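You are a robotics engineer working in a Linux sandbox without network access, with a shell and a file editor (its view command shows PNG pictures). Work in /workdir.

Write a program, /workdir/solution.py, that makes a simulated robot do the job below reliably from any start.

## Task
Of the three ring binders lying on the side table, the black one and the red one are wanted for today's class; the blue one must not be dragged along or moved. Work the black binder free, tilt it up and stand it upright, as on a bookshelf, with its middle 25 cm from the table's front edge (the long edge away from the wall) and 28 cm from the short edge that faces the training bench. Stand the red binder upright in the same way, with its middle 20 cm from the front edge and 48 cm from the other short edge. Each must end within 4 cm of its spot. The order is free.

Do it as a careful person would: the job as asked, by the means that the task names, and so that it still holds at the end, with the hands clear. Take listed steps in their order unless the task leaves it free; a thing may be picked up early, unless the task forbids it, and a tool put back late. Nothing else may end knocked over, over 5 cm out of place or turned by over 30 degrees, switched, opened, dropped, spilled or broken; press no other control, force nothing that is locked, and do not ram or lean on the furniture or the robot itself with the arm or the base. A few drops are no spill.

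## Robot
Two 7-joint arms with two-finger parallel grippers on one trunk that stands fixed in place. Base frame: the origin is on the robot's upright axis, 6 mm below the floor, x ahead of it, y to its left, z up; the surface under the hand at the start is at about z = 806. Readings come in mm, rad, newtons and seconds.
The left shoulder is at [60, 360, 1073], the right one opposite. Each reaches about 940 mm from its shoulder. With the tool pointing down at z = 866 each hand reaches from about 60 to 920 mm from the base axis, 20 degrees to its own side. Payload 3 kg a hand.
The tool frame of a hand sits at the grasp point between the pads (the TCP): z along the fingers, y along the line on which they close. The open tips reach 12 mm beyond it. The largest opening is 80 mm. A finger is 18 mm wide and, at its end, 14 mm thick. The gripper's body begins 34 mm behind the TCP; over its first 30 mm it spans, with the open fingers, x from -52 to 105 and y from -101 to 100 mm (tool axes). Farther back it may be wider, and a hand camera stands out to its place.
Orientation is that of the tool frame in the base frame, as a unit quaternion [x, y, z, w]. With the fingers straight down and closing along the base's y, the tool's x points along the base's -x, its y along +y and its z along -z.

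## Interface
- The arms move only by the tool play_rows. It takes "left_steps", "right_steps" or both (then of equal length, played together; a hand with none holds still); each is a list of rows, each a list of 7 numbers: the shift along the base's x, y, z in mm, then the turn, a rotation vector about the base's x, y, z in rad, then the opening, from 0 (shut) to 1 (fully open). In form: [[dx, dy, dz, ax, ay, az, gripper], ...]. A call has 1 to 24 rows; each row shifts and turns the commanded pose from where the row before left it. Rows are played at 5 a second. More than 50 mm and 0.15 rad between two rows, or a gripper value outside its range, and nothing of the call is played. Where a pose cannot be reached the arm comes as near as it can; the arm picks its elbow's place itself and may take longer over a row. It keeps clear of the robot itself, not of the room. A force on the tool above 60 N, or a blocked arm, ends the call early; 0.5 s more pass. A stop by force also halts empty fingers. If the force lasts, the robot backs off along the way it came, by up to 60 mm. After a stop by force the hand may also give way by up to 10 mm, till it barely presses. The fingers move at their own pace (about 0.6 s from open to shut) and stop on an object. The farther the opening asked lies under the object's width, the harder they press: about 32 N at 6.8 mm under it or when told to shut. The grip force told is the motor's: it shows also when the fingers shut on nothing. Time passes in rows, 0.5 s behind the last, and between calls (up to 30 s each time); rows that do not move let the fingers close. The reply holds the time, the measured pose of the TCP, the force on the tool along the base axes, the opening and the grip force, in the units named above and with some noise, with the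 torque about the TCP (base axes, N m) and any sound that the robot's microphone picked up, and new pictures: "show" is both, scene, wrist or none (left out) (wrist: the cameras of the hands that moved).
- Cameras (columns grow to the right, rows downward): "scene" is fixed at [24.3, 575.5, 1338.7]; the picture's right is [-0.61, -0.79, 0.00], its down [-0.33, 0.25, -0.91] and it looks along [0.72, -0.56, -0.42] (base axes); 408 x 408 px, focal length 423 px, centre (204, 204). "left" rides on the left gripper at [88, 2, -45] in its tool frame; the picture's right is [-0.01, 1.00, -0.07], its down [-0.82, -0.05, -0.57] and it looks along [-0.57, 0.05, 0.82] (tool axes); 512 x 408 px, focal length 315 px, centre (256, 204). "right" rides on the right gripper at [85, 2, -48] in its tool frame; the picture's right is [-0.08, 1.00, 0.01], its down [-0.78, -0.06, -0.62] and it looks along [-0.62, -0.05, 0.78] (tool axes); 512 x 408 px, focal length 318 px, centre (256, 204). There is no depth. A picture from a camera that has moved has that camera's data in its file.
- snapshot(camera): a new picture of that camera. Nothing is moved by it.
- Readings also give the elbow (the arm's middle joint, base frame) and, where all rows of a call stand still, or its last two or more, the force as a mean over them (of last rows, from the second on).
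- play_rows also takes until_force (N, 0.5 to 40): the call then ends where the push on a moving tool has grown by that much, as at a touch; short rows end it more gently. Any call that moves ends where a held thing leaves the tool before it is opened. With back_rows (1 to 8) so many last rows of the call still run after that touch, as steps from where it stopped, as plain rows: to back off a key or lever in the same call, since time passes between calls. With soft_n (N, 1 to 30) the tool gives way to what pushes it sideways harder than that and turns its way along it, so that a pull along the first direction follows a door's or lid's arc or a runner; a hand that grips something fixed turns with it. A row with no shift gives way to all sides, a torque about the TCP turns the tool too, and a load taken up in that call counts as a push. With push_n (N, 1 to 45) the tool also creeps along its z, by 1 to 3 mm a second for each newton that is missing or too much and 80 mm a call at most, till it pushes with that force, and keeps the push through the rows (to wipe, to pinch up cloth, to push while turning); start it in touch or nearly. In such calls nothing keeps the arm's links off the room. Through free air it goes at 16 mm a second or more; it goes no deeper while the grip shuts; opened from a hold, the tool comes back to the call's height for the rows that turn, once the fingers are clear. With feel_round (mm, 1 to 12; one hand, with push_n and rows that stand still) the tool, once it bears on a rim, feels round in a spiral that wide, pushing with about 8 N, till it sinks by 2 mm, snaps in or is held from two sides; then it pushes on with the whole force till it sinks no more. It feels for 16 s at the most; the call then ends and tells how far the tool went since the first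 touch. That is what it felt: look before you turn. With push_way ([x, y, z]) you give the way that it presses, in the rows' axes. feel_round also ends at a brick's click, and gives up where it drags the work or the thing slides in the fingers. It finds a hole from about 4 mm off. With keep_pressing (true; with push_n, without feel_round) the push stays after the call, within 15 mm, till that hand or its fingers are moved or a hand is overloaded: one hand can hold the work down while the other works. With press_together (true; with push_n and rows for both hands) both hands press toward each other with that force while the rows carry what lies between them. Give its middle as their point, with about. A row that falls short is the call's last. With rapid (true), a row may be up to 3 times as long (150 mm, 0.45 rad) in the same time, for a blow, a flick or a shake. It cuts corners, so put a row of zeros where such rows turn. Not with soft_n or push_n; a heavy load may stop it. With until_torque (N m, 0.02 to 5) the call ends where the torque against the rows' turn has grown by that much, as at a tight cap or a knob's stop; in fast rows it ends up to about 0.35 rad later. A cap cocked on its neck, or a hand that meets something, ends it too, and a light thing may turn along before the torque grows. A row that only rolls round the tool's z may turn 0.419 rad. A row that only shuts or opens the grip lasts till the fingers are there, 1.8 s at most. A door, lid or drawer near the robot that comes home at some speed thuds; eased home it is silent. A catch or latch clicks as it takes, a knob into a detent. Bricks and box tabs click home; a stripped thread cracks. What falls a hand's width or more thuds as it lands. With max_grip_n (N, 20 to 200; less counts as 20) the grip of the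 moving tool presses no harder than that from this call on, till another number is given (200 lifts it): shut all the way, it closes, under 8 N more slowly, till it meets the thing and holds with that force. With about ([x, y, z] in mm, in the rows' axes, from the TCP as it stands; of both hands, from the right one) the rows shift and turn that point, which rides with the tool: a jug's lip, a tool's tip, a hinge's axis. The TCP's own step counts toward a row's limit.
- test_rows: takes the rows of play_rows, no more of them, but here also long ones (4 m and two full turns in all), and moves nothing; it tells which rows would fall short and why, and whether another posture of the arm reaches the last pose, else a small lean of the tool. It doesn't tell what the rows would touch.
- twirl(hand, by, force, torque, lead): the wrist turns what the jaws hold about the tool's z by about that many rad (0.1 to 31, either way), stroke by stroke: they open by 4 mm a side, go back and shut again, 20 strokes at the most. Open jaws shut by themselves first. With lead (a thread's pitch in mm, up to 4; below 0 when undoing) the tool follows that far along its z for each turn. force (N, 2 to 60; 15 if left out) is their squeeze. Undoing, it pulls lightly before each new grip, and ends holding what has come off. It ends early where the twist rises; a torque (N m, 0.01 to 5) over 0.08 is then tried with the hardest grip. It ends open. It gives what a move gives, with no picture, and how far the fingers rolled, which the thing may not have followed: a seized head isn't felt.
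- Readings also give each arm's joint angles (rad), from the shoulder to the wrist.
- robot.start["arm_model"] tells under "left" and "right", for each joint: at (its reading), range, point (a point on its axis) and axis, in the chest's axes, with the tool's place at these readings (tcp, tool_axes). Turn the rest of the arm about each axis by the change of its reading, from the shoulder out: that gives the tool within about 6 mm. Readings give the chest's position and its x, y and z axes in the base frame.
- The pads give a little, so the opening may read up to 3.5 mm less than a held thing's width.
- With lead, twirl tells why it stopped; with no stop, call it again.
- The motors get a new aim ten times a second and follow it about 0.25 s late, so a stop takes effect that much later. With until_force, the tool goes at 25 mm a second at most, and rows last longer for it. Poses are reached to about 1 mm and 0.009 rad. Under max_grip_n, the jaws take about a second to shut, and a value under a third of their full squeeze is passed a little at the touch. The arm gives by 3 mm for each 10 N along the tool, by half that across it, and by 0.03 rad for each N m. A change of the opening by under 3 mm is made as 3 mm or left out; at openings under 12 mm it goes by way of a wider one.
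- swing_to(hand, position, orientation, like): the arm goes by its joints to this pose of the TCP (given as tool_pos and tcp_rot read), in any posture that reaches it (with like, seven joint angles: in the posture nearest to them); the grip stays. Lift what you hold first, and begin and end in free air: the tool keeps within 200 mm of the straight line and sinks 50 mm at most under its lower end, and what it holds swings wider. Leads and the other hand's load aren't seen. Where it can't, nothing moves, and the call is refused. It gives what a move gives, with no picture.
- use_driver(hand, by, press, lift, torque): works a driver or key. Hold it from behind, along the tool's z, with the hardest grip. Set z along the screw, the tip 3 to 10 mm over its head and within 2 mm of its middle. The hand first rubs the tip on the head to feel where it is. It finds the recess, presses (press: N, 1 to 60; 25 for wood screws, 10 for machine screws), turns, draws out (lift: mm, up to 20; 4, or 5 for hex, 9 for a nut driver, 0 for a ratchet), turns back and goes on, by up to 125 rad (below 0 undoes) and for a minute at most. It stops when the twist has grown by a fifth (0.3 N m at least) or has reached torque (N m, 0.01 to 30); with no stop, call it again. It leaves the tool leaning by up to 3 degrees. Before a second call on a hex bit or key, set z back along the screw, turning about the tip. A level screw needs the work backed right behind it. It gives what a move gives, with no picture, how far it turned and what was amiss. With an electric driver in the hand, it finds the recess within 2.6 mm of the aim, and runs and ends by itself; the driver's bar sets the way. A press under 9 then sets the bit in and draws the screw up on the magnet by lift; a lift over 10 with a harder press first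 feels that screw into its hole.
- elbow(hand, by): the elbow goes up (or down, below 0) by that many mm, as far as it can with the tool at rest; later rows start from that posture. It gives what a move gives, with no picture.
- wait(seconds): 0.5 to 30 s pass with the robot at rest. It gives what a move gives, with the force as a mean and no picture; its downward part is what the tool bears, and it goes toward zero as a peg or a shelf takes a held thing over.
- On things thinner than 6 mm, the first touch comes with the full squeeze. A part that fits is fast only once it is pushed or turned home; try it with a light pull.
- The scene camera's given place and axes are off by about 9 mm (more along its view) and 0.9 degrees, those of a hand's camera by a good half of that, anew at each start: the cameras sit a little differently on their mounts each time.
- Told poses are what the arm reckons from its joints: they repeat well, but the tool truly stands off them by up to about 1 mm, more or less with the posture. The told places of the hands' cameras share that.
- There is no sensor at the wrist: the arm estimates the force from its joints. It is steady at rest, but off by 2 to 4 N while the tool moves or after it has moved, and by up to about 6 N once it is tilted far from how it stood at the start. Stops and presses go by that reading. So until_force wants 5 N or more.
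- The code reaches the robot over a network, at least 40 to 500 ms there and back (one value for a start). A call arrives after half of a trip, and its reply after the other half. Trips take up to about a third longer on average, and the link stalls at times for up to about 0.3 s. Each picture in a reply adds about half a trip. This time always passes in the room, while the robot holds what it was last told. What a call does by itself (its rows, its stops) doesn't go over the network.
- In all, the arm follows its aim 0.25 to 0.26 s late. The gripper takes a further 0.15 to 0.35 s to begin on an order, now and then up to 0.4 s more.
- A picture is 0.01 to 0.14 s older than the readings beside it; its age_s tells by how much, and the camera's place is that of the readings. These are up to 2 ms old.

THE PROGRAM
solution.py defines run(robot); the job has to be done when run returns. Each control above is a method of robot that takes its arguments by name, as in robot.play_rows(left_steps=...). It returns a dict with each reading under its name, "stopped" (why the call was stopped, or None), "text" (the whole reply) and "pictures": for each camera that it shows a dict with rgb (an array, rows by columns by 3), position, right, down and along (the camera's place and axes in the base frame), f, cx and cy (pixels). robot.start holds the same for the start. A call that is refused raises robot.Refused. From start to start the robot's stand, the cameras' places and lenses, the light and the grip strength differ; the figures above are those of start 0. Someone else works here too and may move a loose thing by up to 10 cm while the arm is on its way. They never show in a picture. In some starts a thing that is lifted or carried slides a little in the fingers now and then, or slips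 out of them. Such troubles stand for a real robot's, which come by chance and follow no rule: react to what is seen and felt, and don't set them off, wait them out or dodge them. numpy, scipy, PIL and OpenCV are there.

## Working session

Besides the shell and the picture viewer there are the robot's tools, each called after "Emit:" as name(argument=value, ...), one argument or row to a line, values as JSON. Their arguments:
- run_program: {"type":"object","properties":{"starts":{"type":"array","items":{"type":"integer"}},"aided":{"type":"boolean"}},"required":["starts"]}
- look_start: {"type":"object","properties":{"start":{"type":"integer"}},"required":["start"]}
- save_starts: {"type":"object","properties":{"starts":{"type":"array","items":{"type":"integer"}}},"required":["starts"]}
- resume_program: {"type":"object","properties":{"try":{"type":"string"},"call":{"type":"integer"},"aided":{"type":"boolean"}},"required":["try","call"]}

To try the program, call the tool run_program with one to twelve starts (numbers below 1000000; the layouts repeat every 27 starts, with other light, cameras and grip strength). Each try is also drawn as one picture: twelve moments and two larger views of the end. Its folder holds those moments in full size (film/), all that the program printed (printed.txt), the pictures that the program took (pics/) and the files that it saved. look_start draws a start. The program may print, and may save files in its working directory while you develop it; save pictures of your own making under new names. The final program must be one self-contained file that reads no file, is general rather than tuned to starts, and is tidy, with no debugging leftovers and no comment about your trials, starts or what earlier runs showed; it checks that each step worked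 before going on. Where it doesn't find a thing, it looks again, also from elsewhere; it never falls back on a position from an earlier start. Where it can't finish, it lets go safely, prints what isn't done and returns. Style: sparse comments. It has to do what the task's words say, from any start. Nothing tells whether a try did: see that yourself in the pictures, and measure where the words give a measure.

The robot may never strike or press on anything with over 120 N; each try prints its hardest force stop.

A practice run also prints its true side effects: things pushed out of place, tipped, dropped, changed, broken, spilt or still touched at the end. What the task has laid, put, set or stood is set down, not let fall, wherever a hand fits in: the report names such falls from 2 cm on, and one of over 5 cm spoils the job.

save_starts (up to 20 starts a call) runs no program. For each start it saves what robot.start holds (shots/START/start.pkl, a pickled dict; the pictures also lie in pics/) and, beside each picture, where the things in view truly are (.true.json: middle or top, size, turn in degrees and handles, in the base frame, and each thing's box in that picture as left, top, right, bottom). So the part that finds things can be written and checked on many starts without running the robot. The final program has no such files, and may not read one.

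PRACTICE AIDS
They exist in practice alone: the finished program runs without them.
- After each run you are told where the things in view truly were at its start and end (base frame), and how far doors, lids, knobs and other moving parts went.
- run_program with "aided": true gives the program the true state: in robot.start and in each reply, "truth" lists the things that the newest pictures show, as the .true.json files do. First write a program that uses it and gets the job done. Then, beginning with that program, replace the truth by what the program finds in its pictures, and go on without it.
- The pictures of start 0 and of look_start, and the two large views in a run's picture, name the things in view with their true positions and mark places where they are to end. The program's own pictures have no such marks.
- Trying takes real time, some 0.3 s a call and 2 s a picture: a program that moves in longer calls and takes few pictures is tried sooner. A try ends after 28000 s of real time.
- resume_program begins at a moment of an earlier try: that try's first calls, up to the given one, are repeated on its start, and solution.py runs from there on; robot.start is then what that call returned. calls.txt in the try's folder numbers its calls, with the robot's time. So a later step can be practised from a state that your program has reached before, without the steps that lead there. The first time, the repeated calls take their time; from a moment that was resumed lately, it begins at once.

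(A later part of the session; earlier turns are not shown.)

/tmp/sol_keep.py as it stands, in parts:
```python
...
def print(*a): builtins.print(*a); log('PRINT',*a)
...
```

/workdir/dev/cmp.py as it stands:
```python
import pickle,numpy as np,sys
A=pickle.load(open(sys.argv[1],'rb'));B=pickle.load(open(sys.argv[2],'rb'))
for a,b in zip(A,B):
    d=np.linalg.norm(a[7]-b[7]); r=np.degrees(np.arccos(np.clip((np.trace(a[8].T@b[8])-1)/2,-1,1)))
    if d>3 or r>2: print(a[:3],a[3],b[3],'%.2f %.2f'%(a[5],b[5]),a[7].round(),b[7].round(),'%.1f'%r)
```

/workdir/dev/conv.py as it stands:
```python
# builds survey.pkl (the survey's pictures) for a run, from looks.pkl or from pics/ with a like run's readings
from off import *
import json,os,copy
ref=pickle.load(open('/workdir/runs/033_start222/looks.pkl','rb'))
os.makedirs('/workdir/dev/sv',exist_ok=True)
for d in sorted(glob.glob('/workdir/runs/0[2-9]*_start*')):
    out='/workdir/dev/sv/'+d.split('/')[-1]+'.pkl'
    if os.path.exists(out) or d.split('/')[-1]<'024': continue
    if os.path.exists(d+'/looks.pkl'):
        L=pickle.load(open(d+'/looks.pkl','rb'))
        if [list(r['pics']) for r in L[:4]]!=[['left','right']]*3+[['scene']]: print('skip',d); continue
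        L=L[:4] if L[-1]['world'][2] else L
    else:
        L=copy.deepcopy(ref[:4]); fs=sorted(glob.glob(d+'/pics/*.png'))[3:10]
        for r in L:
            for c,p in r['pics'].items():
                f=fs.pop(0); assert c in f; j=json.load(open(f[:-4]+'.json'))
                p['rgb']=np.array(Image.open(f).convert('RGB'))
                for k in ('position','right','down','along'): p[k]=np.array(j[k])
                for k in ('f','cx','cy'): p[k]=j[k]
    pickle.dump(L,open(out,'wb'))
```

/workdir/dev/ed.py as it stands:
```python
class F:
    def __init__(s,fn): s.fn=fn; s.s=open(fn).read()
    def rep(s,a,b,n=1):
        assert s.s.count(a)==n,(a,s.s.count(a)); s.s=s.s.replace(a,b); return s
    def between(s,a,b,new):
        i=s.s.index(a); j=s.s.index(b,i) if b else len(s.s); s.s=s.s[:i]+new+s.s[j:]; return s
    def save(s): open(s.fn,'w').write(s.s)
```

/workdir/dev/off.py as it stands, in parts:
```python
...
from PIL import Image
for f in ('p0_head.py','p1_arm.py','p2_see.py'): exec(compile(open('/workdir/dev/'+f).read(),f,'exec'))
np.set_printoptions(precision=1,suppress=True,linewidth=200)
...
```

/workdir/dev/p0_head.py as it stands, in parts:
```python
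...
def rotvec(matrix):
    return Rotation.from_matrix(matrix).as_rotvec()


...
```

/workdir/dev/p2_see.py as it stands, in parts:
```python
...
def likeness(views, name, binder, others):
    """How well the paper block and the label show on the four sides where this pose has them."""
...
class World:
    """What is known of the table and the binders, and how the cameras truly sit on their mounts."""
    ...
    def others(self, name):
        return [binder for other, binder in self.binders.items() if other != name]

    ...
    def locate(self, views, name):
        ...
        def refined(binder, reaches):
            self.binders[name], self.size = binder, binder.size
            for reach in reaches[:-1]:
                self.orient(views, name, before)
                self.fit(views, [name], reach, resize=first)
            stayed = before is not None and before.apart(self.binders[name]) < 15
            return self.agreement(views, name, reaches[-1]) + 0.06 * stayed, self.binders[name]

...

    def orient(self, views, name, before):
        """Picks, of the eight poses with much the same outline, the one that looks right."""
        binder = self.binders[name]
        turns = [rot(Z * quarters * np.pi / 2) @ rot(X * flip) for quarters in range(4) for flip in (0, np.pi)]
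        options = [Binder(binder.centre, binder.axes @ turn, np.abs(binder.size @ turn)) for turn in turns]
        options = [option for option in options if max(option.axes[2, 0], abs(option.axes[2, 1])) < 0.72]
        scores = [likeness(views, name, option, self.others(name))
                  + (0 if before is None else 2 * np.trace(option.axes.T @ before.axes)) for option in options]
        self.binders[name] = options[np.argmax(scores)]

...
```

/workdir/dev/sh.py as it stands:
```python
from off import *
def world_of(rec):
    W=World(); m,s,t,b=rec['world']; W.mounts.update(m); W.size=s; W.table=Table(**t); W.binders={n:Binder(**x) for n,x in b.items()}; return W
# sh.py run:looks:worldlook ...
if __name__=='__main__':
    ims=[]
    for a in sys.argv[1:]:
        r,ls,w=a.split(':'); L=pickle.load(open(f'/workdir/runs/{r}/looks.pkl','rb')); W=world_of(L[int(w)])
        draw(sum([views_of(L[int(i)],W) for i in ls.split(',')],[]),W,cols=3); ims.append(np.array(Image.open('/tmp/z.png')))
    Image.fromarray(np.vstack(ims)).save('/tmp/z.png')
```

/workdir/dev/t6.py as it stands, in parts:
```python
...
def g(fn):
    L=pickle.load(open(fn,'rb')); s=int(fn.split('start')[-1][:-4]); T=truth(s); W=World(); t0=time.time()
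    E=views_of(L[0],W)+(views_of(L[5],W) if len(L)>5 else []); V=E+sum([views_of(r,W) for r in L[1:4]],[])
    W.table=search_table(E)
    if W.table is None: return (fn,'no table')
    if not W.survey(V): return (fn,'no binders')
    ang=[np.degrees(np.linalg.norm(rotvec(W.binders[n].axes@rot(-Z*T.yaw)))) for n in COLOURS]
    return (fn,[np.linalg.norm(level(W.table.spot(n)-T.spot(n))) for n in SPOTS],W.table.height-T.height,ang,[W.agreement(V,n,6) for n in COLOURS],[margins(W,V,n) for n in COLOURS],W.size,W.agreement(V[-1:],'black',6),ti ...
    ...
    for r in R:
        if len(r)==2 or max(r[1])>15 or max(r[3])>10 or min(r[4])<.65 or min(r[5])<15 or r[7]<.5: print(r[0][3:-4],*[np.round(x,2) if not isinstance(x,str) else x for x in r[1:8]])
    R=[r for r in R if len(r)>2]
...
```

```bash
cd /workdir/dev; python3 - <<'E'
from ed import F
F('p2_see.py').rep("self.orient(views, name, before)","self.orient(views, name, size, before)").rep("def orient(self, views, name, before):","def orient(self, views, name, size, before):").rep("""        scores = [likeness(views, name, option, self.others(name))
""","""        scores = [likeness(views, name, option, self.others(name)) - 0.25 * np.abs(option.size - size).sum()
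""").save()
F('t6.py').rep("min(r[5])<15","min(r[5][:2])<20").rep("    if W.table is None: return (fn,'no table')","    if W.table is None and len(E)>2: return (fn,'no table')\n    W.table=W.table or replace(T,height=800.)").save()
E
python3 conv.py > /dev/null; export OMP_NUM_THREADS=1 OPENBLAS_NUM_THREADS=1; python3 t5.py 035; python3 t6.py 03
```

```text
035_start249 | 21 68/0 71/2 | 19 70/12 76/3 | 21 68/4 73/2 | 27 52/1 19/2
035_start250 | 13 66/1 77/1 | 13 63/2 76/2 | 11 63/2 76/2 | 11 47/1 45/1
035_start251 | 14 63/0 68/2 | 14 63/8 68/4 | 14 65/1 71/1 | 11 44/1 48/2
035_start252 |  6 79/1 74/4 | 11 80/3 75/3 |  6 84/1 74/0 |  4 35/1 37/5
035_start253 |  4 64/2 39/6 | NONE 65/6 39/19 |  4 64/2 39/5 |  4 44/3 27/9
035_start254 |  9 70/3 61/4 | 17 70/6 66/3 | 17 68/4 66/1 |  9 53/2 41/3
035_start255 |  7 59/1 65/2 |  7 59/9 65/4 |  5 63/2 67/1 |  9 43/2 31/4
035_start256 |  6 77/1 70/3 |  6 77/4 65/5 |  6 77/0 63/7 |  7 43/5 32/4
035_start257 |  6 80/1 81/2 |  6 80/4 81/2 |  6 81/1 84/1 |  9 61/4 53/6
035_start258 | 11 67/0 71/1 | 11 67/2 71/1 | 11 69/1 79/1 | 11 55/1 44/3
035_start259 | 17 70/2 60/7 | 17 74/8 60/7 | 17 75/2 62/4 | 17 49/3 45/5
035_start260 |  9 71/3 66/3 |  9 72/3 66/5 | 11 72/3 75/1 | 10 40/3 48/3
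030_start210 no binders
031_start227 [0.57 6.19] 1.53 [  4.92   2.27 179.98] [0.88 0.89 0.74] [  63.69   33.46 -118.16] [316.11 285.46  74.59] 0.69
034_start240 [4.12 4.6 ] -0.61 [1.45 2.4  2.43] [0.84 0.85 0.89] [66.14 65.23 23.48] [329.16 296.2   78.35] 0.47
spot [0.57 1.39] [2.64 3.92] [5.38 8.55]
dz -2.69 1.49 6.17
angle [0.93 2.08 2.05] [2.08 2.31 2.31] [  5.04   2.5  179.98]
agree [0.83 0.71 0.69] [0.91 0.85 0.91] [0.96 0.94 0.98]
margin [  41.6    23.47 -118.16] [60.02 40.26 16.62] [83.59 73.   30.55]
size [303.16 265.26  70.07] [317.84 286.24  74.96] [330.34 298.49  80.05]
scene 0.47 0.88 1.0
time 10.72 11.75 15.53
```

```bash
cd /workdir/dev; export OMP_NUM_THREADS=1 OPENBLAS_NUM_THREADS=1; python3 t6.py 02;  python3 t4.py /tmp/new.pkl 024 025 026 027 028; python3 cmp.py /tmp/old.pkl /tmp/new.pkl
```

```text
025_start36 no binders
spot [0.43 0.47] [3.11 3.7 ] [6.43 8.6 ]
dz -3.94 1.76 5.43
angle [0.89 2.06 2.02] [2.08 2.3  2.31] [5.25 2.51 2.53]
agree [0.81 0.7  0.72] [0.91 0.86 0.91] [0.96 0.94 0.97]
margin [41.7  22.23 -0.08] [61.22 35.6  15.91] [84.77 66.73 33.43]
size [303.36 264.74  70.03] [318.76 285.83  74.86] [330.25 299.19  80.17]
scene 0.57 0.9 1.0
time 10.92 11.95 12.94
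standing False 448 right [58. 69. 79. 87.] wrong [47. 53. 67.] tracked 337 lost 0
standing True 242 right [54. 56. 66. 80.] wrong [42. 50. 68.] tracked 171 lost 0
('026_start184', 10, 'black') False False 0.65 0.62 [ 767. -359.  966.] [ 767. -365.  966.] 2.6
('028_start202', 5, 'blue') False False 0.89 0.99 [ 605. -230.  848.] [ 605. -233.  854.] 177.7
```

```bash
cd /workdir/dev; cat > t7.py <<'E'
from t6 import *
oa=World.agreement
def ag(s,v,n,r):
    a=oa(s,v,n,r); b=s.binders[n]
    if sys._getframe(1).f_code.co_name=='refined': LOG.append((n,r,a,b.centre.round(),np.degrees(rotvec(b.axes)).round()))
    return a
World.agreement=ag
for a in sys.argv[1:]:
    LOG=[]; r=g(f'sv/{a}.pkl'); print(a,r[1]); n=LOG[-1][0]; L=[x for x in LOG if x[0]==n]
    for x in sorted(L[:14],key=lambda x:-x[2])[:5]+L[14:]: print(' ',x[0],x[1],'%.2f'%x[2],x[3],x[4])
E
python3 t7.py 030_start210 025_start36 031_start227
```

```text
030_start210 no binders
  blue 20 0.68 [ 597. -244.  845.] [ 0. -0. 88.]
  blue 20 0.26 [ 561. -396.  848.] [  0.  -1. 166.]
  blue 20 0.22 [ 549. -350.  846.] [-0. -0. 44.]
  blue 20 0.18 [ 521. -375. 1016.] [-56.  75.  57.]
  blue 20 0.17 [ 552. -427.  964.] [ 16.  89. -16.]
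  blue 12 0.53 [ 593. -235.  854.] [130. 125.   0.]
  blue 12 0.36 [ 590. -409.  837.] [ 2. -0. -6.]
  blue 12 0.18 [ 563. -355.  845.] [-164.  -74.    0.]
  blue 12 0.30 [ 561. -363.  991.] [-62.  65.  59.]
  blue 12 0.13 [ 550. -414.  967.] [ 15.  89. -15.]
  blue 12 0.27 [ 616. -242.  903.] [-115.  125.   24.]
  blue 6 0.41 [ 593. -242.  849.] [133. 121.  -0.]
  blue 6 0.38 [ 591. -411.  838.] [ 2. -0. -6.]
  blue 6 0.23 [ 568. -361.  983.] [-62.  62.  56.]
025_start36 no binders
  red 20 0.39 [684.  99. 835.] [-0. -0. 17.]
  red 20 0.31 [667. 108. 832.] [ -0.  -0. 140.]
  red 20 0.22 [1036.  490. 1021.] [-116.   25.  116.]
  red 20 0.14 [1089.  498.  962.] [-108.   32.  109.]
  red 20 0.06 [1088.  486.  907.] [ 1.  3. 99.]
  red 12 0.34 [665.  65. 835.] [ 137. -116.   -0.]
  red 12 0.25 [653. 122. 838.] [172. -54.   0.]
  red 12 0.42 [1049.  494.  983.] [-120.   32.  118.]
  red 12 0.41 [1101.  537.  966.] [-108.   35.  105.]
  red 12 0.18 [1098.  478.  898.] [  4.   6. -79.]
  red 12 0.03 [ 393. -699.  959.] [ 26.  87. -26.]
  red 6 0.32 [1051.  492.  988.] [-119.   28.  118.]
  red 6 0.45 [1108.  540.  963.] [-107.   35.  106.]
  red 6 0.28 [654.  59. 834.] [ 2.  2. 94.]
031_start227 [np.float64(0.5684423375498395), np.float64(6.18660166340488)]
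  blue 20 0.79 [ 622. -106.  829.] [-0.  0. 93.]
  blue 20 0.78 [ 631. -121.  827.] [1. 0. 3.]
  blue 20 0.53 [639. -95. 868.] [ 5.  0. 88.]
  blue 20 0.42 [ 617. -107.  874.] [  -3.    8. -179.]
  blue 20 0.29 [ 619. -207.  941.] [-59.  76.  59.]
  blue 12 0.73 [ 634. -123.  828.] [2. 0. 3.]
  blue 12 0.73 [ 635. -123.  828.] [2. 0. 3.]
  blue 12 0.31 [ 636. -112.  907.] [-113.  109.   27.]
  blue 12 0.48 [ 620. -109.  866.] [ -5. 180.  -0.]
  blue 12 0.22 [ 623. -211.  949.] [-64.  74.  63.]
  blue 12 0.17 [887. 746. 954.] [ 61.  74. -62.]
  blue 6 0.73 [ 635. -123.  828.] [2. 0. 3.]
  blue 6 0.73 [ 635. -123.  828.] [2. 0. 3.]
  blue 6 0.74 [ 633. -123.  836.] [ -5. 180.  -0.]
```

```bash
cd /workdir/dev && cat fin.sh mk.sh && wc -l p*.py && cat p0_head.py p2_see.py
```

```text
cd /workdir/dev; cat p0_head.py p1_arm.py p2_see.py p3_job.py > ../solution.py; python3 -m py_compile ../solution.py
cd /workdir/dev; cat p0_head.py p1_arm.py p2_see.py p3_job.py spy.py > ../solution.py; python3 -m py_compile ../solution.py
  152 p0_head.py
  211 p1_arm.py
  399 p2_see.py
  362 p2_see_old.py
  372 p3_job.py
  200 p3_job_aided.py
    8 prof.py
 1704 total
"""Stands the black and the red ring binder upright on their spots of the side table."""
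from dataclasses import dataclass, replace
from itertools import product

import cv2
import numpy as np
from scipy import ndimage
from scipy.optimize import least_squares
from scipy.spatial.transform import Rotation

X, Y, Z = np.eye(3)
DOWN = np.diag([-1.0, 1.0, -1.0])
SIDE = {"left": 1, "right": -1}

# Per binder: the table's end that it is measured from, mm from the front edge, mm from that end.
# The training bench stands beyond the table's right end.
SPOTS = {"black": ("right", 250.0, 280.0), "red": ("left", 200.0, 480.0)}

OPENING = 80.0
TIP = 12.0
TAPER = 0.15
REACH = 706.0


class Setback(Exception):
    """A step did not turn out as planned."""


def rot(vector):
    angle = np.linalg.norm(vector)
    if angle < 1e-12:
        return np.eye(3)
    x, y, z = np.asarray(vector) / angle
    k = np.array([[0, -z, y], [z, 0, -x], [-y, x, 0]])
    return np.eye(3) + np.sin(angle) * k + (1 - np.cos(angle)) * k @ k


def rotvec(matrix):
    return Rotation.from_matrix(matrix).as_rotvec()


def unit(vector):
    return vector / np.linalg.norm(vector)


def level(vector):
    return vector * [1, 1, 0]


def turn_onto(a, b):
    axis = np.cross(a, b)
    size = np.linalg.norm(axis)
    return rot(axis / max(size, 1e-12) * np.arctan2(size, a @ b))


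def blend(a, b, part):
    return rot(rotvec(b @ a.T) * part) @ a


def upright(spine):
    return np.column_stack([-Z, spine, np.cross(-Z, spine)])


CORNERS = np.array([[i, j, k] for i in (-0.5, 0.5) for j in (-0.5, 0.5) for k in (-0.5, 0.5)])
CORNERS[[0, 4], 2] += TAPER


@dataclass
class Binder:
    """A wedge. Its axes point to its foot, to its spine and out of its front cover."""
    centre: np.ndarray
    axes: np.ndarray
    size: np.ndarray

    def at(self, parts):
        return self.centre + (np.asarray(parts) * self.size) @ self.axes.T

    @property
    def corners(self):
        return self.at(CORNERS)

    @property
    def top(self):
        return self.corners[:, 2].max()

    @property
    def bottom(self):
        return self.corners[:, 2].min()

    @property
    def standing(self):
        return self.axes[2, 0] < -0.98

    @property
    def lying(self):
        return abs(self.axes[2, 2]) > 0.9

    def on_cover(self, along, across=0.0):
        """A point of the cover that faces up."""
        return self.at([along, across, 0.5 if self.axes[2, 2] > 0 else TAPER * (0.5 - across) - 0.5])

    @property
    def cover_normal(self):
        normal = np.cross(self.axes[:, 0], self.on_cover(0, 0.5) - self.on_cover(0))
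        return unit(normal * np.sign(normal[2]))

    def moved(self, shift):
        return replace(self, centre=self.centre + shift)

    def turned(self, turn, about):
        return replace(self, centre=about + turn @ (self.centre - about), axes=turn @ self.axes)

    def apart(self, other):
        return np.linalg.norm(self.corners[:, None] - other.corners, axis=2).min(1).mean()

    def distance(self, points):
        """Negative inside."""
        outside = np.abs((points - self.centre) @ self.axes) - self.size / 2
        return np.linalg.norm(np.maximum(outside, 0), axis=-1) + np.minimum(outside.max(-1), 0)


@dataclass
class Table:
    height: float
    yaw: float
    front: float
    right: float
    left: float

    @property
    def inward(self):
        return rot(Z * self.yaw)[:, 0]

    @property
    def along(self):
        return rot(Z * self.yaw)[:, 1]

    def point(self, depth, along):
        return self.inward * (self.front + depth) + self.along * along + Z * self.height

    def at(self, places):
        """Points given as depth in mm and share of the way from the right end to the left."""
        places = np.asarray(places, float)
        return self.point(places[..., :1], self.right + places[..., 1:] * (self.left - self.right))

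    def depth(self, points):
        return points @ self.inward - self.front

    def spot(self, name):
        end, depth, offset = SPOTS[name]
        return self.point(depth, getattr(self, end) - SIDE[end] * offset)


COLOURS = ("black", "red", "blue")
A4_BINDER = np.array([318.0, 285.0, 78.0])
SIZE_SPREAD = np.array([12.0, 12.0, 3.5])
TABLE_HEIGHT_GUESS = 800.0
LIKELY, SURE = 0.48, 0.76
LYING, STANDING = np.eye(3), upright(Y)

# Top end, foot, open edge, spine, back cover, front cover; corners anticlockwise from outside.
FACES = np.array([[0, 1, 3, 2], [4, 6, 7, 5], [0, 4, 5, 1], [2, 3, 7, 6], [0, 2, 6, 4], [1, 5, 7, 3]])
SPINE, COVERS = 3, (4, 5)
FACE_OF = {(face[k - 1], face[k]): index for index, face in enumerate(FACES) for k in range(4)}
EDGES = [(a, b, face, FACE_OF[b, a]) for (a, b), face in FACE_OF.items() if a < b]


def ramp(value, zero, one):
    return np.clip((value - zero) / (one - zero), 0, 1)


def sample(image, pixels):
    columns = np.clip(np.rint(pixels[..., 0]), 0, image.shape[1] - 1).astype(int)
    rows = np.clip(np.rint(pixels[..., 1]), 0, image.shape[0] - 1).astype(int)
    return image[rows, columns]


def profile(image, pixels):
    return cv2.remap(image, pixels.astype(np.float32), None, cv2.INTER_LINEAR, borderMode=cv2.BORDER_REPLICATE)


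def facing(corners, eye):
    a, b, c = (corners[..., FACES[:, k], :] for k in range(3))
    return np.sum(np.cross(b - a, c - a) * (eye - a), axis=-1) > 0


def meets(box, points, rays):
    start, rays = (points - box.centre) @ box.axes, rays @ box.axes + 1e-9
    low, high = (-box.size / 2 - start) / rays, (box.size / 2 - start) / rays
    return np.maximum(np.minimum(low, high).max(1), 0.025) < np.minimum(np.maximum(low, high).min(1), 1)


def screened(points, eye, binders):
    hidden = np.zeros(len(points), bool)
    for binder in binders:
        hidden |= meets(binder, points, eye - points)
    return hidden


class View:
    """A picture, white-balanced and sorted by the binders' colours, with the robot masked out."""

    def __init__(self, camera, picture, mounts, spheres):
        self.camera, self.mounts = camera, mounts
        self.told_eye = np.array(picture["position"], float)
        self.told_axes = np.column_stack([picture["right"], picture["down"], picture["along"]])
        self.focal, self.middle = picture["f"], np.array([picture["cx"], picture["cy"]]) - 0.5
        rgb = cv2.GaussianBlur(np.asarray(picture["rgb"], np.float32), (0, 0), 0.8)
        self.extent = np.array(rgb.shape[1::-1])
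        self.free = self.unmasked(spheres)

        pixels = rgb[self.free if self.free.any() else ~self.free][::7]
        shade = pixels.min(1)
        low, high = np.percentile(shade, [60, 92])
        self.rgb = rgb / np.maximum(np.median(pixels[(shade >= low) & (shade <= high)], axis=0), 1)
        r, g, b = np.moveaxis(self.rgb, 2, 0)
        red = ramp((r - np.maximum(g, (g + b) / 2)) / (np.minimum(r, 0.9) + 0.12), 0.22, 0.36)
        blue = ramp((b - np.maximum(r, (r + g) / 2)) / (np.minimum(b, 0.9) + 0.12), 0.2, 0.32)
        black = ramp(self.rgb.max(2), 0.56, 0.42) * (1 - red) * (1 - blue)
        self.colour = {"black": black, "red": red, "blue": blue}
        self.vivid = np.maximum(red, blue)
        self.bare = ndimage.minimum_filter((self.vivid < 0.6) & (self.rgb.max(2) > 0.38) & self.free, 9)

    def unmasked(self, spheres):
        grid = np.stack(np.meshgrid(*(np.arange(1.5, size, 4) for size in self.extent)), axis=-1)
        rays = np.dstack([(grid - self.middle) / self.focal, np.ones(grid.shape[:2])]) @ self.told_axes.T
        rays /= np.linalg.norm(rays, axis=2, keepdims=True)
        offsets = spheres[:, :3] - self.told_eye
        tangent = np.sum(offsets ** 2, axis=1) - spheres[:, 3] ** 2
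        hit = (rays @ offsets[tangent > 0].T > np.sqrt(tangent[tangent > 0])).any(2)
        return cv2.resize(hit.astype(np.uint8), tuple(self.extent.tolist()), interpolation=cv2.INTER_NEAREST) == 0

    @property
    def eye(self):
        return self.told_eye + self.told_axes @ self.mounts[self.camera][:3]

    def project(self, points):
        local = (points - self.eye) @ (self.told_axes @ rot(self.mounts[self.camera][3:]))
        depth = np.maximum(local[..., 2], 20)
        return local[..., :2] / depth[..., None] * self.focal + self.middle, depth

    def shows(self, pixels):
        return ((pixels > 1) & (pixels < self.extent - 2)).all(-1) & sample(self.free, pixels)

    def row_sums(self, name):
        """Running sums of the evidence for a binder, for faces with paper or a label and for covers."""
        own = self.colour[name]
        plain = (1 - self.vivid) * ramp(self.rgb.max(2), 0.45, 0.85)
        other = sum(self.colour[n] for n in ("red", "blue") if n != name)
        maps = [own - 0.15 * plain - 0.5 * other, own - plain - 0.6 * other]
        return [np.cumsum(np.pad((m * self.free)[1:-1, 1:-1], 1), axis=1) for m in maps]

    def evidence(self, sums, corners):
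        """The evidence inside the outline of each candidate wedge, by Green's theorem."""
        pixels, depth = self.project(corners)
        front = facing(corners, self.eye)
        steps = ((np.arange(10) + 0.5) / 10)[:, None]
        total = np.zeros(len(corners))
        for a, b, left, right in EDGES:
            run = pixels[:, b] - pixels[:, a] + 1e-6
            ends = np.sort(np.clip(([0, self.extent[1] - 1] - pixels[:, a, 1:]) / run[:, 1:], 0, 1), axis=1)
            start, run = pixels[:, a] + run * ends[:, :1], run * (ends[:, 1:] - ends[:, :1])
            along = start[:, None] + run[:, None] * steps
            for face, sign in ((left, -1), (right, 1)):
                seen = front[:, face]
                total[seen] += sign * run[seen, 1] * sample(sums[face in COVERS], along[seen]).mean(1)
        return total * (depth.min(1) > 40) * (500 / self.focal) ** 2

    def find_edge(self, points, direction, inside, reach, name=None):
        """Seeks a colour step across a model edge. Gives which points have one, its pixel and its normal."""
        pixels, depth = self.project(points)
        tangent = self.project(points + unit(direction))[0] - pixels
        normal = tangent[:, ::-1] * [1, -1] / (np.linalg.norm(tangent, axis=1, keepdims=True) + 1e-9)
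        normal *= np.sign(np.sum(normal * (pixels - self.project(inside)[0]), axis=1, keepdims=True))
        width = np.clip(reach * self.focal / np.median(depth), 3, 30)
        offsets = np.arange(-width - 3, width + 3.1, 0.5)
        line = pixels[:, None] + normal[:, None] * offsets[:, None]
        rgb = profile(self.rgb, line)
        strength = ndimage.gaussian_filter1d(np.linalg.norm(rgb[:, 8:-4] - rgb[:, 4:-8], axis=2), 1, axis=1)
        score = strength * (strength >= ndimage.maximum_filter1d(strength, 5, axis=1))
        score[:, [0, -1]] = 0
        if name:
            own, beyond = (profile(self.colour[name], line + normal[:, None] * k) for k in (0, 2))
            leaving = own[:, :-12] - np.minimum(own, beyond)[:, 12:]
            if name == "black":
                # Gloss can turn it grey; it still stays darker than the table, and colourless.
                vivid, light = profile(self.vivid, line), rgb.sum(2)
                darker = ramp(light[:, 12:] / (light[:, :-12] + 0.3), 1.05, 1.25)
                leaving = np.maximum(leaving, 0.45 * (np.maximum(darker, vivid[:, 12:]) - vivid[:, :-12]))
            score *= ramp(leaving, 0.15, 0.6)
        score *= np.exp(-0.7 * (offsets[6:-6] / width) ** 2)
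        found = (score.max(1) > 0.03) & self.shows(line).all(1)
        # Light bleeds into the dark binders by most of a pixel.
        target = pixels + normal * (offsets[6:-6][score.argmax(1), None] + (0.7 if name else 0))
        return found, target[found], normal[found]


def table_marks(view, table, reach):
    """Edge measurements of the table's front edge and ends, as (view, model points, pixels, normals)."""
    marks = []
    parts, depths = np.linspace(0.01, 0.99, 70), np.linspace(15, 300, 16)
    edges = [(np.c_[0 * parts, parts], table.along)] + [(np.c_[depths, 0 * depths + k], table.inward) for k in (0, 1)]
    for places, direction in edges:
        places = places[sample(view.bare, view.project(table.at(places))[0])]
        if len(places):
            found, pixels, normals = view.find_edge(table.at(places), direction, table.at([200, 0.5]), reach)
            marks.append((view, places[found], pixels, normals))
    return marks


def binder_marks(view, name, binder, others, reach):
    """Edge measurements of a binder's outline and covers, and how many were sought."""
    corners, marks, sought = binder.corners, [], 0
    front = facing(corners, view.eye)
    for a, b, *faces in EDGES:
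        seen = [face for face in faces if front[face]]
        if not seen or max(faces) < SPINE or (len(seen) == 2 and SPINE in faces and max(faces) > SPINE):
            continue
        count = int(np.linalg.norm(corners[b] - corners[a]) / 18)
        parts = CORNERS[a] + (CORNERS[b] - CORNERS[a]) * ((np.arange(count) + 0.5) / count)[:, None]
        points = binder.at(parts)
        parts = parts[view.shows(view.project(points)[0]) & ~screened(points, view.eye, others)]
        if len(parts):
            inside = corners[FACES[max(seen)]].mean(0)
            found, pixels, normals = view.find_edge(binder.at(parts), corners[b] - corners[a], inside, reach, name)
            marks.append((view, parts[found], pixels, normals))
            sought += len(parts)
    return marks, sought


def likeness(views, name, binder, others):
    """How well the paper block and the label show on the four sides where this pose has them."""
    lengthwise, through = np.array(list(product(np.linspace(-0.45, 0.45, 25), np.linspace(-0.33, 0.33, 6)))).T
    paper = np.where(through > 0, 1, 0.3)
    patterns = [paper * (lengthwise < 0.27)] * 2 + [paper, np.abs(lengthwise + 0.11) < 0.25]
    total = 0.0
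    for view in views:
        for face in np.flatnonzero(facing(binder.corners, view.eye)[:4]):
            parts = np.c_[lengthwise, lengthwise, through]
            parts[:, face // 2] = face % 2 - 0.5
            points = binder.at(parts)
            pixels = view.project(points)[0]
            seen = view.shows(pixels) & ~screened(points, view.eye, others)
            if seen.sum() > 20:
                light = sample(view.rgb, pixels[seen]).min(1)
                low, high = np.percentile(light, [20, 85])
                slant = abs(unit(view.eye - points.mean(0)) @ binder.axes[:, face // 2])
                total -= slant * np.sum((ramp(light, low, max(high, low + 0.12)) - patterns[face][seen]) ** 2)
    return total


def search_binder(views, name, size, table):
    """Lying and standing poses whose outline covers the binder's colour in all views, the best first."""
    sums = [view.row_sums(name) for view in views]

    def axes_of(poses, base):
        turn = Rotation.from_rotvec(poses[:, 5:6] * Z) * Rotation.from_rotvec(poses[:, 3:6] * [1, 1, 0])
        return turn.as_matrix() @ base

    def rate(poses, base):
        corners = poses[:, None, :3] + (CORNERS * size) @ axes_of(poses, base).transpose(0, 2, 1)
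        areas = np.array([view.evidence(s, corners) for view, s in zip(views, sums)])
        return np.sum(areas / np.sqrt(np.abs(areas) + 3e4), axis=0) - 100 * np.sum(poses[:, 3:5] ** 2, axis=1)

    places = np.array([table.point(depth, along) for depth in np.arange(10, 420, 40)
                       for along in np.arange(table.right, table.left, 40)])
    seeds = []
    for base, layer in product((LYING, STANDING), (0, 0.95)):
        middle = Z * (np.abs(base[2]) @ size * 0.49 + layer * size[2] - 3)
        poses = np.vstack([np.c_[places + middle, np.tile([0, 0, yaw], (len(places), 1))]
                           for yaw in table.yaw + np.arange(8) * np.pi / 8])
        scores = rate(poses, base)
        for _ in range(5):
            seed = poses[scores.argmax()]
            seeds.append((scores.max(), seed, base, layer))
            apart = np.hypot(np.linalg.norm(poses[:, :3] - seed[:3], axis=1), 260 * np.sin(poses[:, 5] - seed[5]))
            scores[apart < 220] = -np.inf

    random = np.random.default_rng(0)
    results = []
    for _, best, base, layer in sorted(seeds, key=lambda seed: -seed[0])[:14]:
        spread = np.array([20, 20, 3 + 4 * layer, 0.01 + 0.03 * layer, 0.005 + 0.02 * layer, 0.13])
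        for _ in range(10):
            trials = best + random.normal(size=(120, 6)) * spread
            best, spread = trials[np.argsort(rate(trials, base))[-10:]].mean(0), spread * 0.8
        results.append((rate(best[None], base)[0], Binder(best[:3], axes_of(best[None], base)[0], size)))
    return [binder for _, binder in sorted(results, key=lambda result: -result[0])]


def search_table(views):
    """The table's front edge and ends, or None. An end must show at one place in all views of its hand."""
    # Table and floor can be equally light, so hue is stressed.
    tinted = {view: cv2.GaussianBlur(3.5 * view.rgb - 2.5 * view.rgb.mean(2, keepdims=True), (0, 0), 1.2)
              for view in views}

    def contrast(view, points, across, anywhere=False):
        pixels = [view.project(points + across * offset)[0] for offset in (-12, -4, 4, 12)]
        seen = np.all([view.shows(p) & (sample(view.bare, p) | anywhere) for p in pixels[::3]], axis=0)
        a, b, c, d = (ndimage.uniform_filter1d(sample(tinted[view], p), 3, axis=-2) for p in pixels)
        step = np.minimum(np.linalg.norm(c - b, axis=-1), np.linalg.norm(d - a, axis=-1))
        return seen * step ** 2 / (step ** 2 + 0.08 ** 2)

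    fronts, alongs = np.arange(400, 780, 3.0), np.arange(-1100, 1300, 3.0)
    lines = []
    for yaw in np.radians(np.arange(-15, 15.1, 0.5)):
        inward, along = rot(Z * yaw).T[:2]
        points = fronts[:, None, None] * inward + alongs[::8, None] * along + Z * TABLE_HEIGHT_GUESS
        total = sum(np.sqrt(contrast(view, points, inward).sum(1)) for view in views)
        lines.append((total.max(), yaw, fronts[total.argmax()]))
    _, yaw, front = max(lines)
    table = Table(TABLE_HEIGHT_GUESS, yaw, front, 0.0, 0.0)

    def end_scores(view, sign):
        edge, depths = table.point(0, alongs[:, None]), np.arange(15, 300, 8)[:, None]
        rim = np.max([contrast(view, edge + table.inward * off, table.inward) for off in (-8, -4, 0, 4, 8)], axis=0)
        rim = ndimage.uniform_filter1d(rim, 35)
        side = contrast(view, edge[:, None] + depths * table.inward, table.along, anywhere=True).mean(1)
        even = ramp(np.roll(ndimage.uniform_filter1d(side, 35), 24 * sign), 0.7, 0.1)
        corner = np.maximum(np.roll(rim, 20 * sign) - 0.3 * np.roll(rim, -20 * sign), 0)
        return ndimage.gaussian_filter1d(side ** 2 * even * corner * (alongs * sign > 250), 1.5)

    for end, sign in SIDE.items():
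        score = np.min([end_scores(view, sign) for view in views if view.camera == end], axis=0)
        place = alongs[score.argmax()]
        DBG.append((score.max(), score[np.abs(alongs - place) > 25].max()))
        if score.max() < 0.015 + 2 * score[np.abs(alongs - place) > 25].max():
            return None
        setattr(table, end, place)
    return table


class World:
    """What is known of the table and the binders, and how the cameras truly sit on their mounts."""

    def __init__(self):
        self.mounts = {camera: np.zeros(6) for camera in ("left", "right", "scene")}
        self.size = A4_BINDER
        self.table = None
        self.binders = {}

    def others(self, name):
        return [binder for other, binder in self.binders.items() if other != name]

    def survey(self, views):
        """Finds the binders and calibrates on them; tells whether all were found."""
        self.size, self.binders = A4_BINDER, {}
        for name in COLOURS:
            if not self.locate(views, name):
                return False
            for reach in (14, 9, 6):
                self.fit(views, list(self.binders), reach, resize=True, calibrate=True)
        return True

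    def locate(self, views, name):
        """Seeks a binder afresh; tells whether it was found."""
        before, size, first = self.binders.pop(name, None), self.size, not self.binders

        def refined(binder, reaches):
            self.binders[name], self.size = binder, binder.size
            for reach in reaches[:-1]:
                self.orient(views, name, size, before)
                self.fit(views, [name], reach, resize=first)
            stayed = before is not None and before.apart(self.binders[name]) < 15
            return self.agreement(views, name, reaches[-1]) + 0.06 * stayed, self.binders[name]

        options = search_binder(views, name, size, self.table) + [before] * (before is not None)
        for reaches, count in (((20,), 6), ((26, 18, 12), 3), ((12, 9, 9 if first else 6), 1)):
            rated = sorted((refined(binder, reaches) for binder in options), key=lambda result: -result[0])
            options = [binder for _, binder in rated[:count]]
        found = rated[0][0] > LIKELY
        self.binders[name], self.size = (options[0], options[0].size) if found or not before else (before, size)
        return found

    def track(self, views, name):
        """Follows a binder from where it is thought to be; tells whether it is there."""
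        before = self.binders[name]
        for reach in (20, 14, 9, 6):
            self.fit(views, [name], reach)
        if self.agreement(views, name, 5) > SURE:
            return True
        self.binders[name] = before
        return False

    def has_moved(self, views, name, margin):
        """Tells whether a binder shows better by that margin somewhere else than where it is thought to be."""
        before, there = self.binders[name], self.agreement(views, name, 7)
        if there > SURE or not self.locate(views, name):
            return False
        shift, gain = before.apart(self.binders[name]), self.agreement(views, name, 7) - there
        self.binders[name] = before
        return shift > 9 and gain > margin

    def orient(self, views, name, size, before):
        """Picks, of the eight poses with much the same outline, the one that looks right."""
        binder = self.binders[name]
        turns = [rot(Z * quarters * np.pi / 2) @ rot(X * flip) for quarters in range(4) for flip in (0, np.pi)]
        options = [Binder(binder.centre, binder.axes @ turn, np.abs(binder.size @ turn)) for turn in turns]
        options = [option for option in options if max(option.axes[2, 0], abs(option.axes[2, 1])) < 0.72]
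        scores = [likeness(views, name, option, self.others(name)) - 0.25 * np.abs(option.size - size).sum()
                  + (0 if before is None else 2 * np.trace(option.axes.T @ before.axes)) for option in options]
        self.binders[name] = options[np.argmax(scores)]

    def agreement(self, views, name, reach):
        """The share of a binder's edges that show where they are thought to be."""
        found = sought = 0
        for view in views:
            marks, count = binder_marks(view, name, self.binders[name], self.others(name), reach)
            found, sought = found + sum(len(mark[1]) for mark in marks), sought + count
        return found / max(sought, 30)

    def fit(self, views, names, reach, resize=False, calibrate=False):
        """Moves binders onto the edges seen; to calibrate, also the table and the cameras' mounts."""
        binders, table, marks = dict(self.binders), self.table, []
        soles = {n: CORNERS[np.argsort(binders[n].corners[:, 2])[:4]] for n in names}
        grounded = [n for n in names if binders[n].at(soles[n])[:, 2].max() < table.height + 40]
        for view in views:
            far = calibrate and view.camera == "scene"
            found = {n: binder_marks(view, n, binders[n], self.others(n), reach * (1 + far))[0] for n in names}
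            if calibrate and grounded and not far and table.depth(view.eye) > -150:
                found["table"] = table_marks(view, table, reach)
            marks += [(name, view, *(np.vstack(part) for part in list(zip(*some))[1:]))
                      for name, some in found.items() if some]
        spread = {camera: np.repeat([3.5, 0.006], 3) * (2 if camera == "scene" else 1) for camera in self.mounts}
        cuts = np.cumsum([6 * len(names), 3 * resize, 18 * calibrate, calibrate])

        def residuals(x):
            changes, size, mounts, height, outline = np.split(x, cuts)
            if resize:
                self.size = A4_BINDER + size * SIZE_SPREAD
            if calibrate:
                for camera, mount in zip(self.mounts, mounts.reshape(-1, 6)):
                    self.mounts[camera] = mount * spread[camera]
                self.table = Table(TABLE_HEIGHT_GUESS + height[0] * 10, table.yaw + outline[0] / 500,
                                   *(outline[1:] + [table.front, table.right, table.left]))
            for name, change in zip(names, changes.reshape(-1, 6)):
                start = binders[name]
                self.binders[name] = Binder(start.centre + change[:3], rot(change[3:] / 200) @ start.axes, self.size)
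            things = dict(self.binders, table=self.table)
            misses = np.concatenate([np.sum((view.project(things[name].at(parts))[0] - pixels) * normals, axis=1)
                                     for name, view, parts, pixels, normals in marks] + [[0]])
            rests = [self.binders[n].at(soles[n])[:, 2] - self.table.height for n in grounded]
            rests = [rest if calibrate else rest - 0.85 * rest.mean() for rest in rests]
            scale = reach / 6
            robust = np.sign(misses) * scale * np.sqrt(np.log1p((misses / scale) ** 2))
            return np.concatenate([robust / 2, changes / 20, size, mounts, height, outline / 20, *rests])

        start = [np.zeros(6 * len(names))] + [(self.size - A4_BINDER) / SIZE_SPREAD] * resize
        if calibrate:
            start += [self.mounts[camera] / spread[camera] for camera in self.mounts]
            start += [[(table.height - TABLE_HEIGHT_GUESS) / 10, 0, 0, 0, 0]]
        residuals(least_squares(residuals, np.concatenate(start), max_nfev=12, x_scale=5).x)
```

```bash
cd /workdir/dev && cat p1_arm.py && cat t6.py t7.py
```

```text
class Chain:
    """Kinematics of one arm."""

    def __init__(self, start, hand):
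        model = start["arm_model"][hand]
        chest, origin = np.array(start["chest axes"]).T, np.array(start["chest position"])
        self.rest = np.array(model["at"])
        self.low, self.high = np.array(model["range"]).T
        self.points = np.array(model["point"]) @ chest.T + origin
        self.axes = np.array([unit(chest @ axis) for axis in model["axis"]])
        self.tcp = chest @ model["tcp"] + origin
        self.tool = chest @ np.array(model["tool_axes"]).T
        self.shoulder = self.points[0]
        wrist = (self.points[5] - self.tcp) @ self.tool
        self.wrist_back, self.wrist_aside = -wrist[2], np.hypot(*wrist[:2])

    def forward(self, joints):
        turn, shift, points, axes = np.eye(3), np.zeros(3), [], []
        for point, axis, angle in zip(self.points, self.axes, joints - self.rest):
            points.append(turn @ point + shift)
            axes.append(turn @ axis)
            step = rot(axis * angle)
            shift = shift + turn @ (point - step @ point)
            turn = turn @ step
        return turn @ self.tcp + shift, turn @ self.tool, np.array(points), np.array(axes)

    def solve(self, position, tool, joints, rounds=50):
        """Joint angles for a pose, kept away from their limits; None if none are found."""
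        joints = np.array(joints, float)
        for left in range(rounds, -1, -1):
            tcp, now, points, axes = self.forward(joints)
            error = np.r_[(position - tcp) / 300, rotvec(tool @ now.T)]
            if left < 10 and np.abs(error).max() < 0.004:
                return joints
            jacobian = np.vstack([np.cross(axes, tcp - points).T / 300, axes.T])
            inverse = jacobian.T @ np.linalg.inv(jacobian @ jacobian.T + 1e-3 * np.eye(6))
            step = inverse @ error
            if left >= 10:
                push = 0.02 / (joints - self.low + 0.05) ** 2 - 0.02 / (self.high - joints + 0.05) ** 2
                step += (np.eye(7) - inverse @ jacobian) @ np.clip(push, -0.2, 0.2)
            joints = np.clip(joints + step * min(1, 0.4 / (np.abs(step).max() + 1e-9)), self.low, self.high)
        return None

    def reaches(self, position, tool):
        offset = (self.shoulder - position) @ tool
        return np.hypot(np.hypot(*offset[:2]) - self.wrist_aside, offset[2] + self.wrist_back) < REACH


class Link:
    """Keeps the robot's newest readings."""

    def __init__(self, robot):
        self.robot = robot
        self.readings = dict(robot.start)

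    def call(self, control, **arguments):
        try:
            reply = getattr(self.robot, control)(**arguments)
        except self.robot.Refused as refusal:
            raise Setback(f"{control} was refused: {refusal}") from refusal
        self.readings.update(reply)
        return reply


class Arm:
    def __init__(self, link, hand):
        self.link, self.hand, self.side = link, hand, SIDE[hand]
        self.chain = Chain(link.readings, hand)
        self.opening = 1.0
        picture = link.readings["pictures"][hand]
        self.eye, self.gaze = (picture["position"] - self.position) @ self.tool, picture["along"] @ self.tool

    def reading(self, name):
        return np.array(self.link.readings[f"{self.hand}_{name}"], float)

    @property
    def position(self):
        return self.reading("tool_pos")

    @property
    def tool(self):
        return Rotation.from_quat(self.reading("tcp_rot")).as_matrix()

    @property
    def joints(self):
        return self.reading("joint angles")

    @property
    def load(self):
        return -self.reading("wrist_force")[2]

    @property
    def holding(self):
        return self.opening == 0 and self.reading("width") > 50

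    def is_at(self, position, tool):
        return np.linalg.norm(self.position - position) < 12 and np.linalg.norm(rotvec(tool @ self.tool.T)) < 0.1

    def aimed(self, eye, target, tool):
        """The pose nearest to that tool's in which the hand's camera is at the eye and faces the target."""
        tool = turn_onto(tool @ self.gaze, unit(target - eye)) @ tool
        return eye - tool @ self.eye, tool

    def nearer(self, position, tool, shift=None):
        """The pose, moved by as little of the shift as brings it within reach."""
        if shift is None:
            shift = level(self.chain.shoulder - position) / 3
        for part in np.linspace(0, 1, 41):
            if self.chain.reaches(position + shift * part, tool):
                break
        return position + shift * part, tool

    def spheres(self):
        """Spheres (x, y, z, radius) that cover the arm and its hand."""
        position, tool = self.position, self.tool
        joints = self.chain.forward(self.joints)[2]
        spine = [joints[0] - Z * 330, *joints[[0, 2, 3, 4]], position - tool[:, 2] * 235, position - tool[:, 2] * 135]
        result = [np.c_[np.linspace(a, b, 7), np.full(7, 80)] for a, b in zip(spine, spine[1:])]
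        half = self.reading("width") / 2
        hand = [[0, y, -68, 44] for y in (-75, -38, 0, 38, 75)] + [[80, 0, -50, 34]]
        hand += [[0, sign * (half + out), z, radius] for sign in (-1, 1)
                 for out, z, radius in ((7, 3, 17), (13, -12, 17), (17, -26, 18))]
        hand = np.array(hand, float)
        return np.vstack(result + [np.c_[position + hand[:, :3] @ tool.T, hand[:, 3]]])

    def play(self, rows, **options):
        return self.link.call("play_rows", **{f"{self.hand}_steps": rows}, **options)["stopped"]

    def rows(self, poses):
        before = [(self.position, self.tool)] + poses[:-1]
        return [[*map(float, p1 - p0), *map(float, rotvec(r1 @ r0.T)), self.opening]
                for (p0, r0), (p1, r1) in zip(before, poses)]

    def subdivided(self, poses, step, turn):
        fine = []
        for (p0, r0), (p1, r1) in zip([(self.position, self.tool)] + poses[:-1], poses):
            count = int(max(np.linalg.norm(p1 - p0) / step, np.linalg.norm(rotvec(r1 @ r0.T)) / turn)) + 1
            fine += [(p0 + (p1 - p0) * k / count, blend(r0, r1, k / count)) for k in range(1, count + 1)]
        return fine

    def follow(self, poses, step=35.0, turn=0.12, **options):
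        """Goes through the poses; returns why it was stopped, or None."""
        rows = self.rows(self.subdivided(poses, step, turn))
        for first in range(0, len(rows), 24):
            stopped = self.play(rows[first:first + 24], **options)
            if stopped:
                return stopped
        return None

    def carry(self, poses):
        """Like follow, in short stretches, for as long as the load's weight is felt."""
        fine, start, before = self.subdivided(poses, 16, 0.135), self.position, 0.0
        while self.load > np.clip(before - 5, 1, 4):
            if not fine:
                return None
            start, before = self.position, self.load
            stopped, fine = self.play(self.rows(fine[:5])), fine[5:]
            if stopped:
                return stopped
        # A load that has slid down drags and leans; going back a little rights it.
        self.follow([((start + self.position) / 2, self.tool)], step=8)
        return "its weight has gone from the hand"

    def settle(self, tare):
        """Seeks the height at which the held thing rests with its whole weight, and no more."""
        for _ in range(25):
            press = tare - self.load
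            if 3 < press < 18:
                self.play([[0, 0, 0.15 * press, 0, 0, 0, self.opening]])
                return
            self.play([[0, 0, 2 if press > 3 else -2, 0, 0, 0, self.opening]])

    def release(self, tare):
        """Lets go and draws back. Should the thing ride along on a finger, it is put back."""
        position, tool = self.position, self.tool
        across = tool[:, 0] * np.sign((self.chain.shoulder - position) @ tool[:, 0])
        for _ in range(3):
            if self.holding:
                self.settle(tare)
            self.grip(1.0)
            self.follow([self.nearer(self.position - tool[:, 2] * way, tool, across * 70) for way in (20, 40, 70)], 12)
            self.grip(0.0)
            if not self.holding:
                break
            self.follow([(position, tool)], step=10)
        self.grip(1.0)

    def travel(self, poses, **options):
        stopped = self.follow(poses, **options)
        if not self.is_at(*poses[-1]):
            raise Setback(f"the {self.hand} hand fell short ({stopped or 'out of reach'})")

    def go(self, position, tool=None, **options):
        self.travel([(position, self.tool if tool is None else tool)], **options)

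    def feel(self, shift, force=6.0, step=1.7):
        """Moves till something is touched; tells whether something was."""
        return bool(self.follow([(self.position + shift, self.tool)], step=step, until_force=force))

    def grip(self, opening):
        self.opening = opening
        self.play([[0, 0, 0, 0, 0, 0, opening]] * 2)

    def swing(self, position, tool, posture):
        joints = self.chain.solve(position, tool, posture)
        self.link.call("swing_to", hand=self.hand, position=position.tolist(),
                       orientation=Rotation.from_matrix(tool).as_quat().tolist(),
                       like=[*map(float, posture if joints is None else joints)])
        if not self.is_at(position, tool):
            raise Setback(f"the {self.hand} arm was stopped in its swing")
from t5 import *
def margins(W,V,n):
    b=W.binders[n]; turns=[rot(Z*q*np.pi/2)@rot(X*f) for q in range(4) for f in (0,np.pi)]
    s=np.array([likeness(V,n,Binder(b.centre,b.axes@t,np.abs(b.size@t)),W.others(n)) for t in turns]); return s[0]-s[1:].max()
def g(fn):
    L=pickle.load(open(fn,'rb')); s=int(fn.split('start')[-1][:-4]); T=truth(s); W=World(); t0=time.time()
    E=views_of(L[0],W)+(views_of(L[5],W) if len(L)>5 else []); V=E+sum([views_of(r,W) for r in L[1:4]],[])
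    W.table=search_table(E)
    if W.table is None and len(E)>2: return (fn,'no table')
    W.table=W.table or replace(T,height=800.)
    if not W.survey(V): return (fn,'no binders')
    ang=[np.degrees(np.linalg.norm(rotvec(W.binders[n].axes@rot(-Z*T.yaw)))) for n in COLOURS]
    return (fn,[np.linalg.norm(level(W.table.spot(n)-T.spot(n))) for n in SPOTS],W.table.height-T.height,ang,[W.agreement(V,n,6) for n in COLOURS],[margins(W,V,n) for n in COLOURS],W.size,W.agreement(V[-1:],'black',6),time.time()-t0,[W.binders[n].centre for n in COLOURS])
if __name__=='__main__':
    import multiprocessing as mp
    with mp.Pool(2) as p: R=p.map(g,[f for a in sys.argv[1:] for f in sorted(glob.glob(f'sv/{a}*.pkl'))],1)
    pickle.dump(R,open('/tmp/t6.pkl','wb')); np.set_printoptions(precision=2)
    for r in R:
        if len(r)==2 or max(r[1])>15 or max(r[3])>10 or min(r[4])<.65 or min(r[5][:2])<20 or r[7]<.5: print(r[0][3:-4],*[np.round(x,2) if not isinstance(x,str) else x for x in r[1:8]])
    R=[r for r in R if len(r)>2]
    for k,n in enumerate(('spot','dz','angle','agree','margin','size','scene','time'),1): print(n,*np.percentile([r[k] for r in R],[0,50,100],axis=0).round(2))
from t6 import *
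oa=World.agreement
def ag(s,v,n,r):
    a=oa(s,v,n,r); b=s.binders[n]
    if sys._getframe(1).f_code.co_name=='refined': LOG.append((n,r,a,b.centre.round(),np.degrees(rotvec(b.axes)).round()))
    return a
World.agreement=ag
for a in sys.argv[1:]:
    LOG=[]; r=g(f'sv/{a}.pkl'); print(a,r[1]); n=LOG[-1][0]; L=[x for x in LOG if x[0]==n]
    for x in sorted(L[:14],key=lambda x:-x[2])[:5]+L[14:]: print(' ',x[0],x[1],'%.2f'%x[2],x[3],x[4])
```

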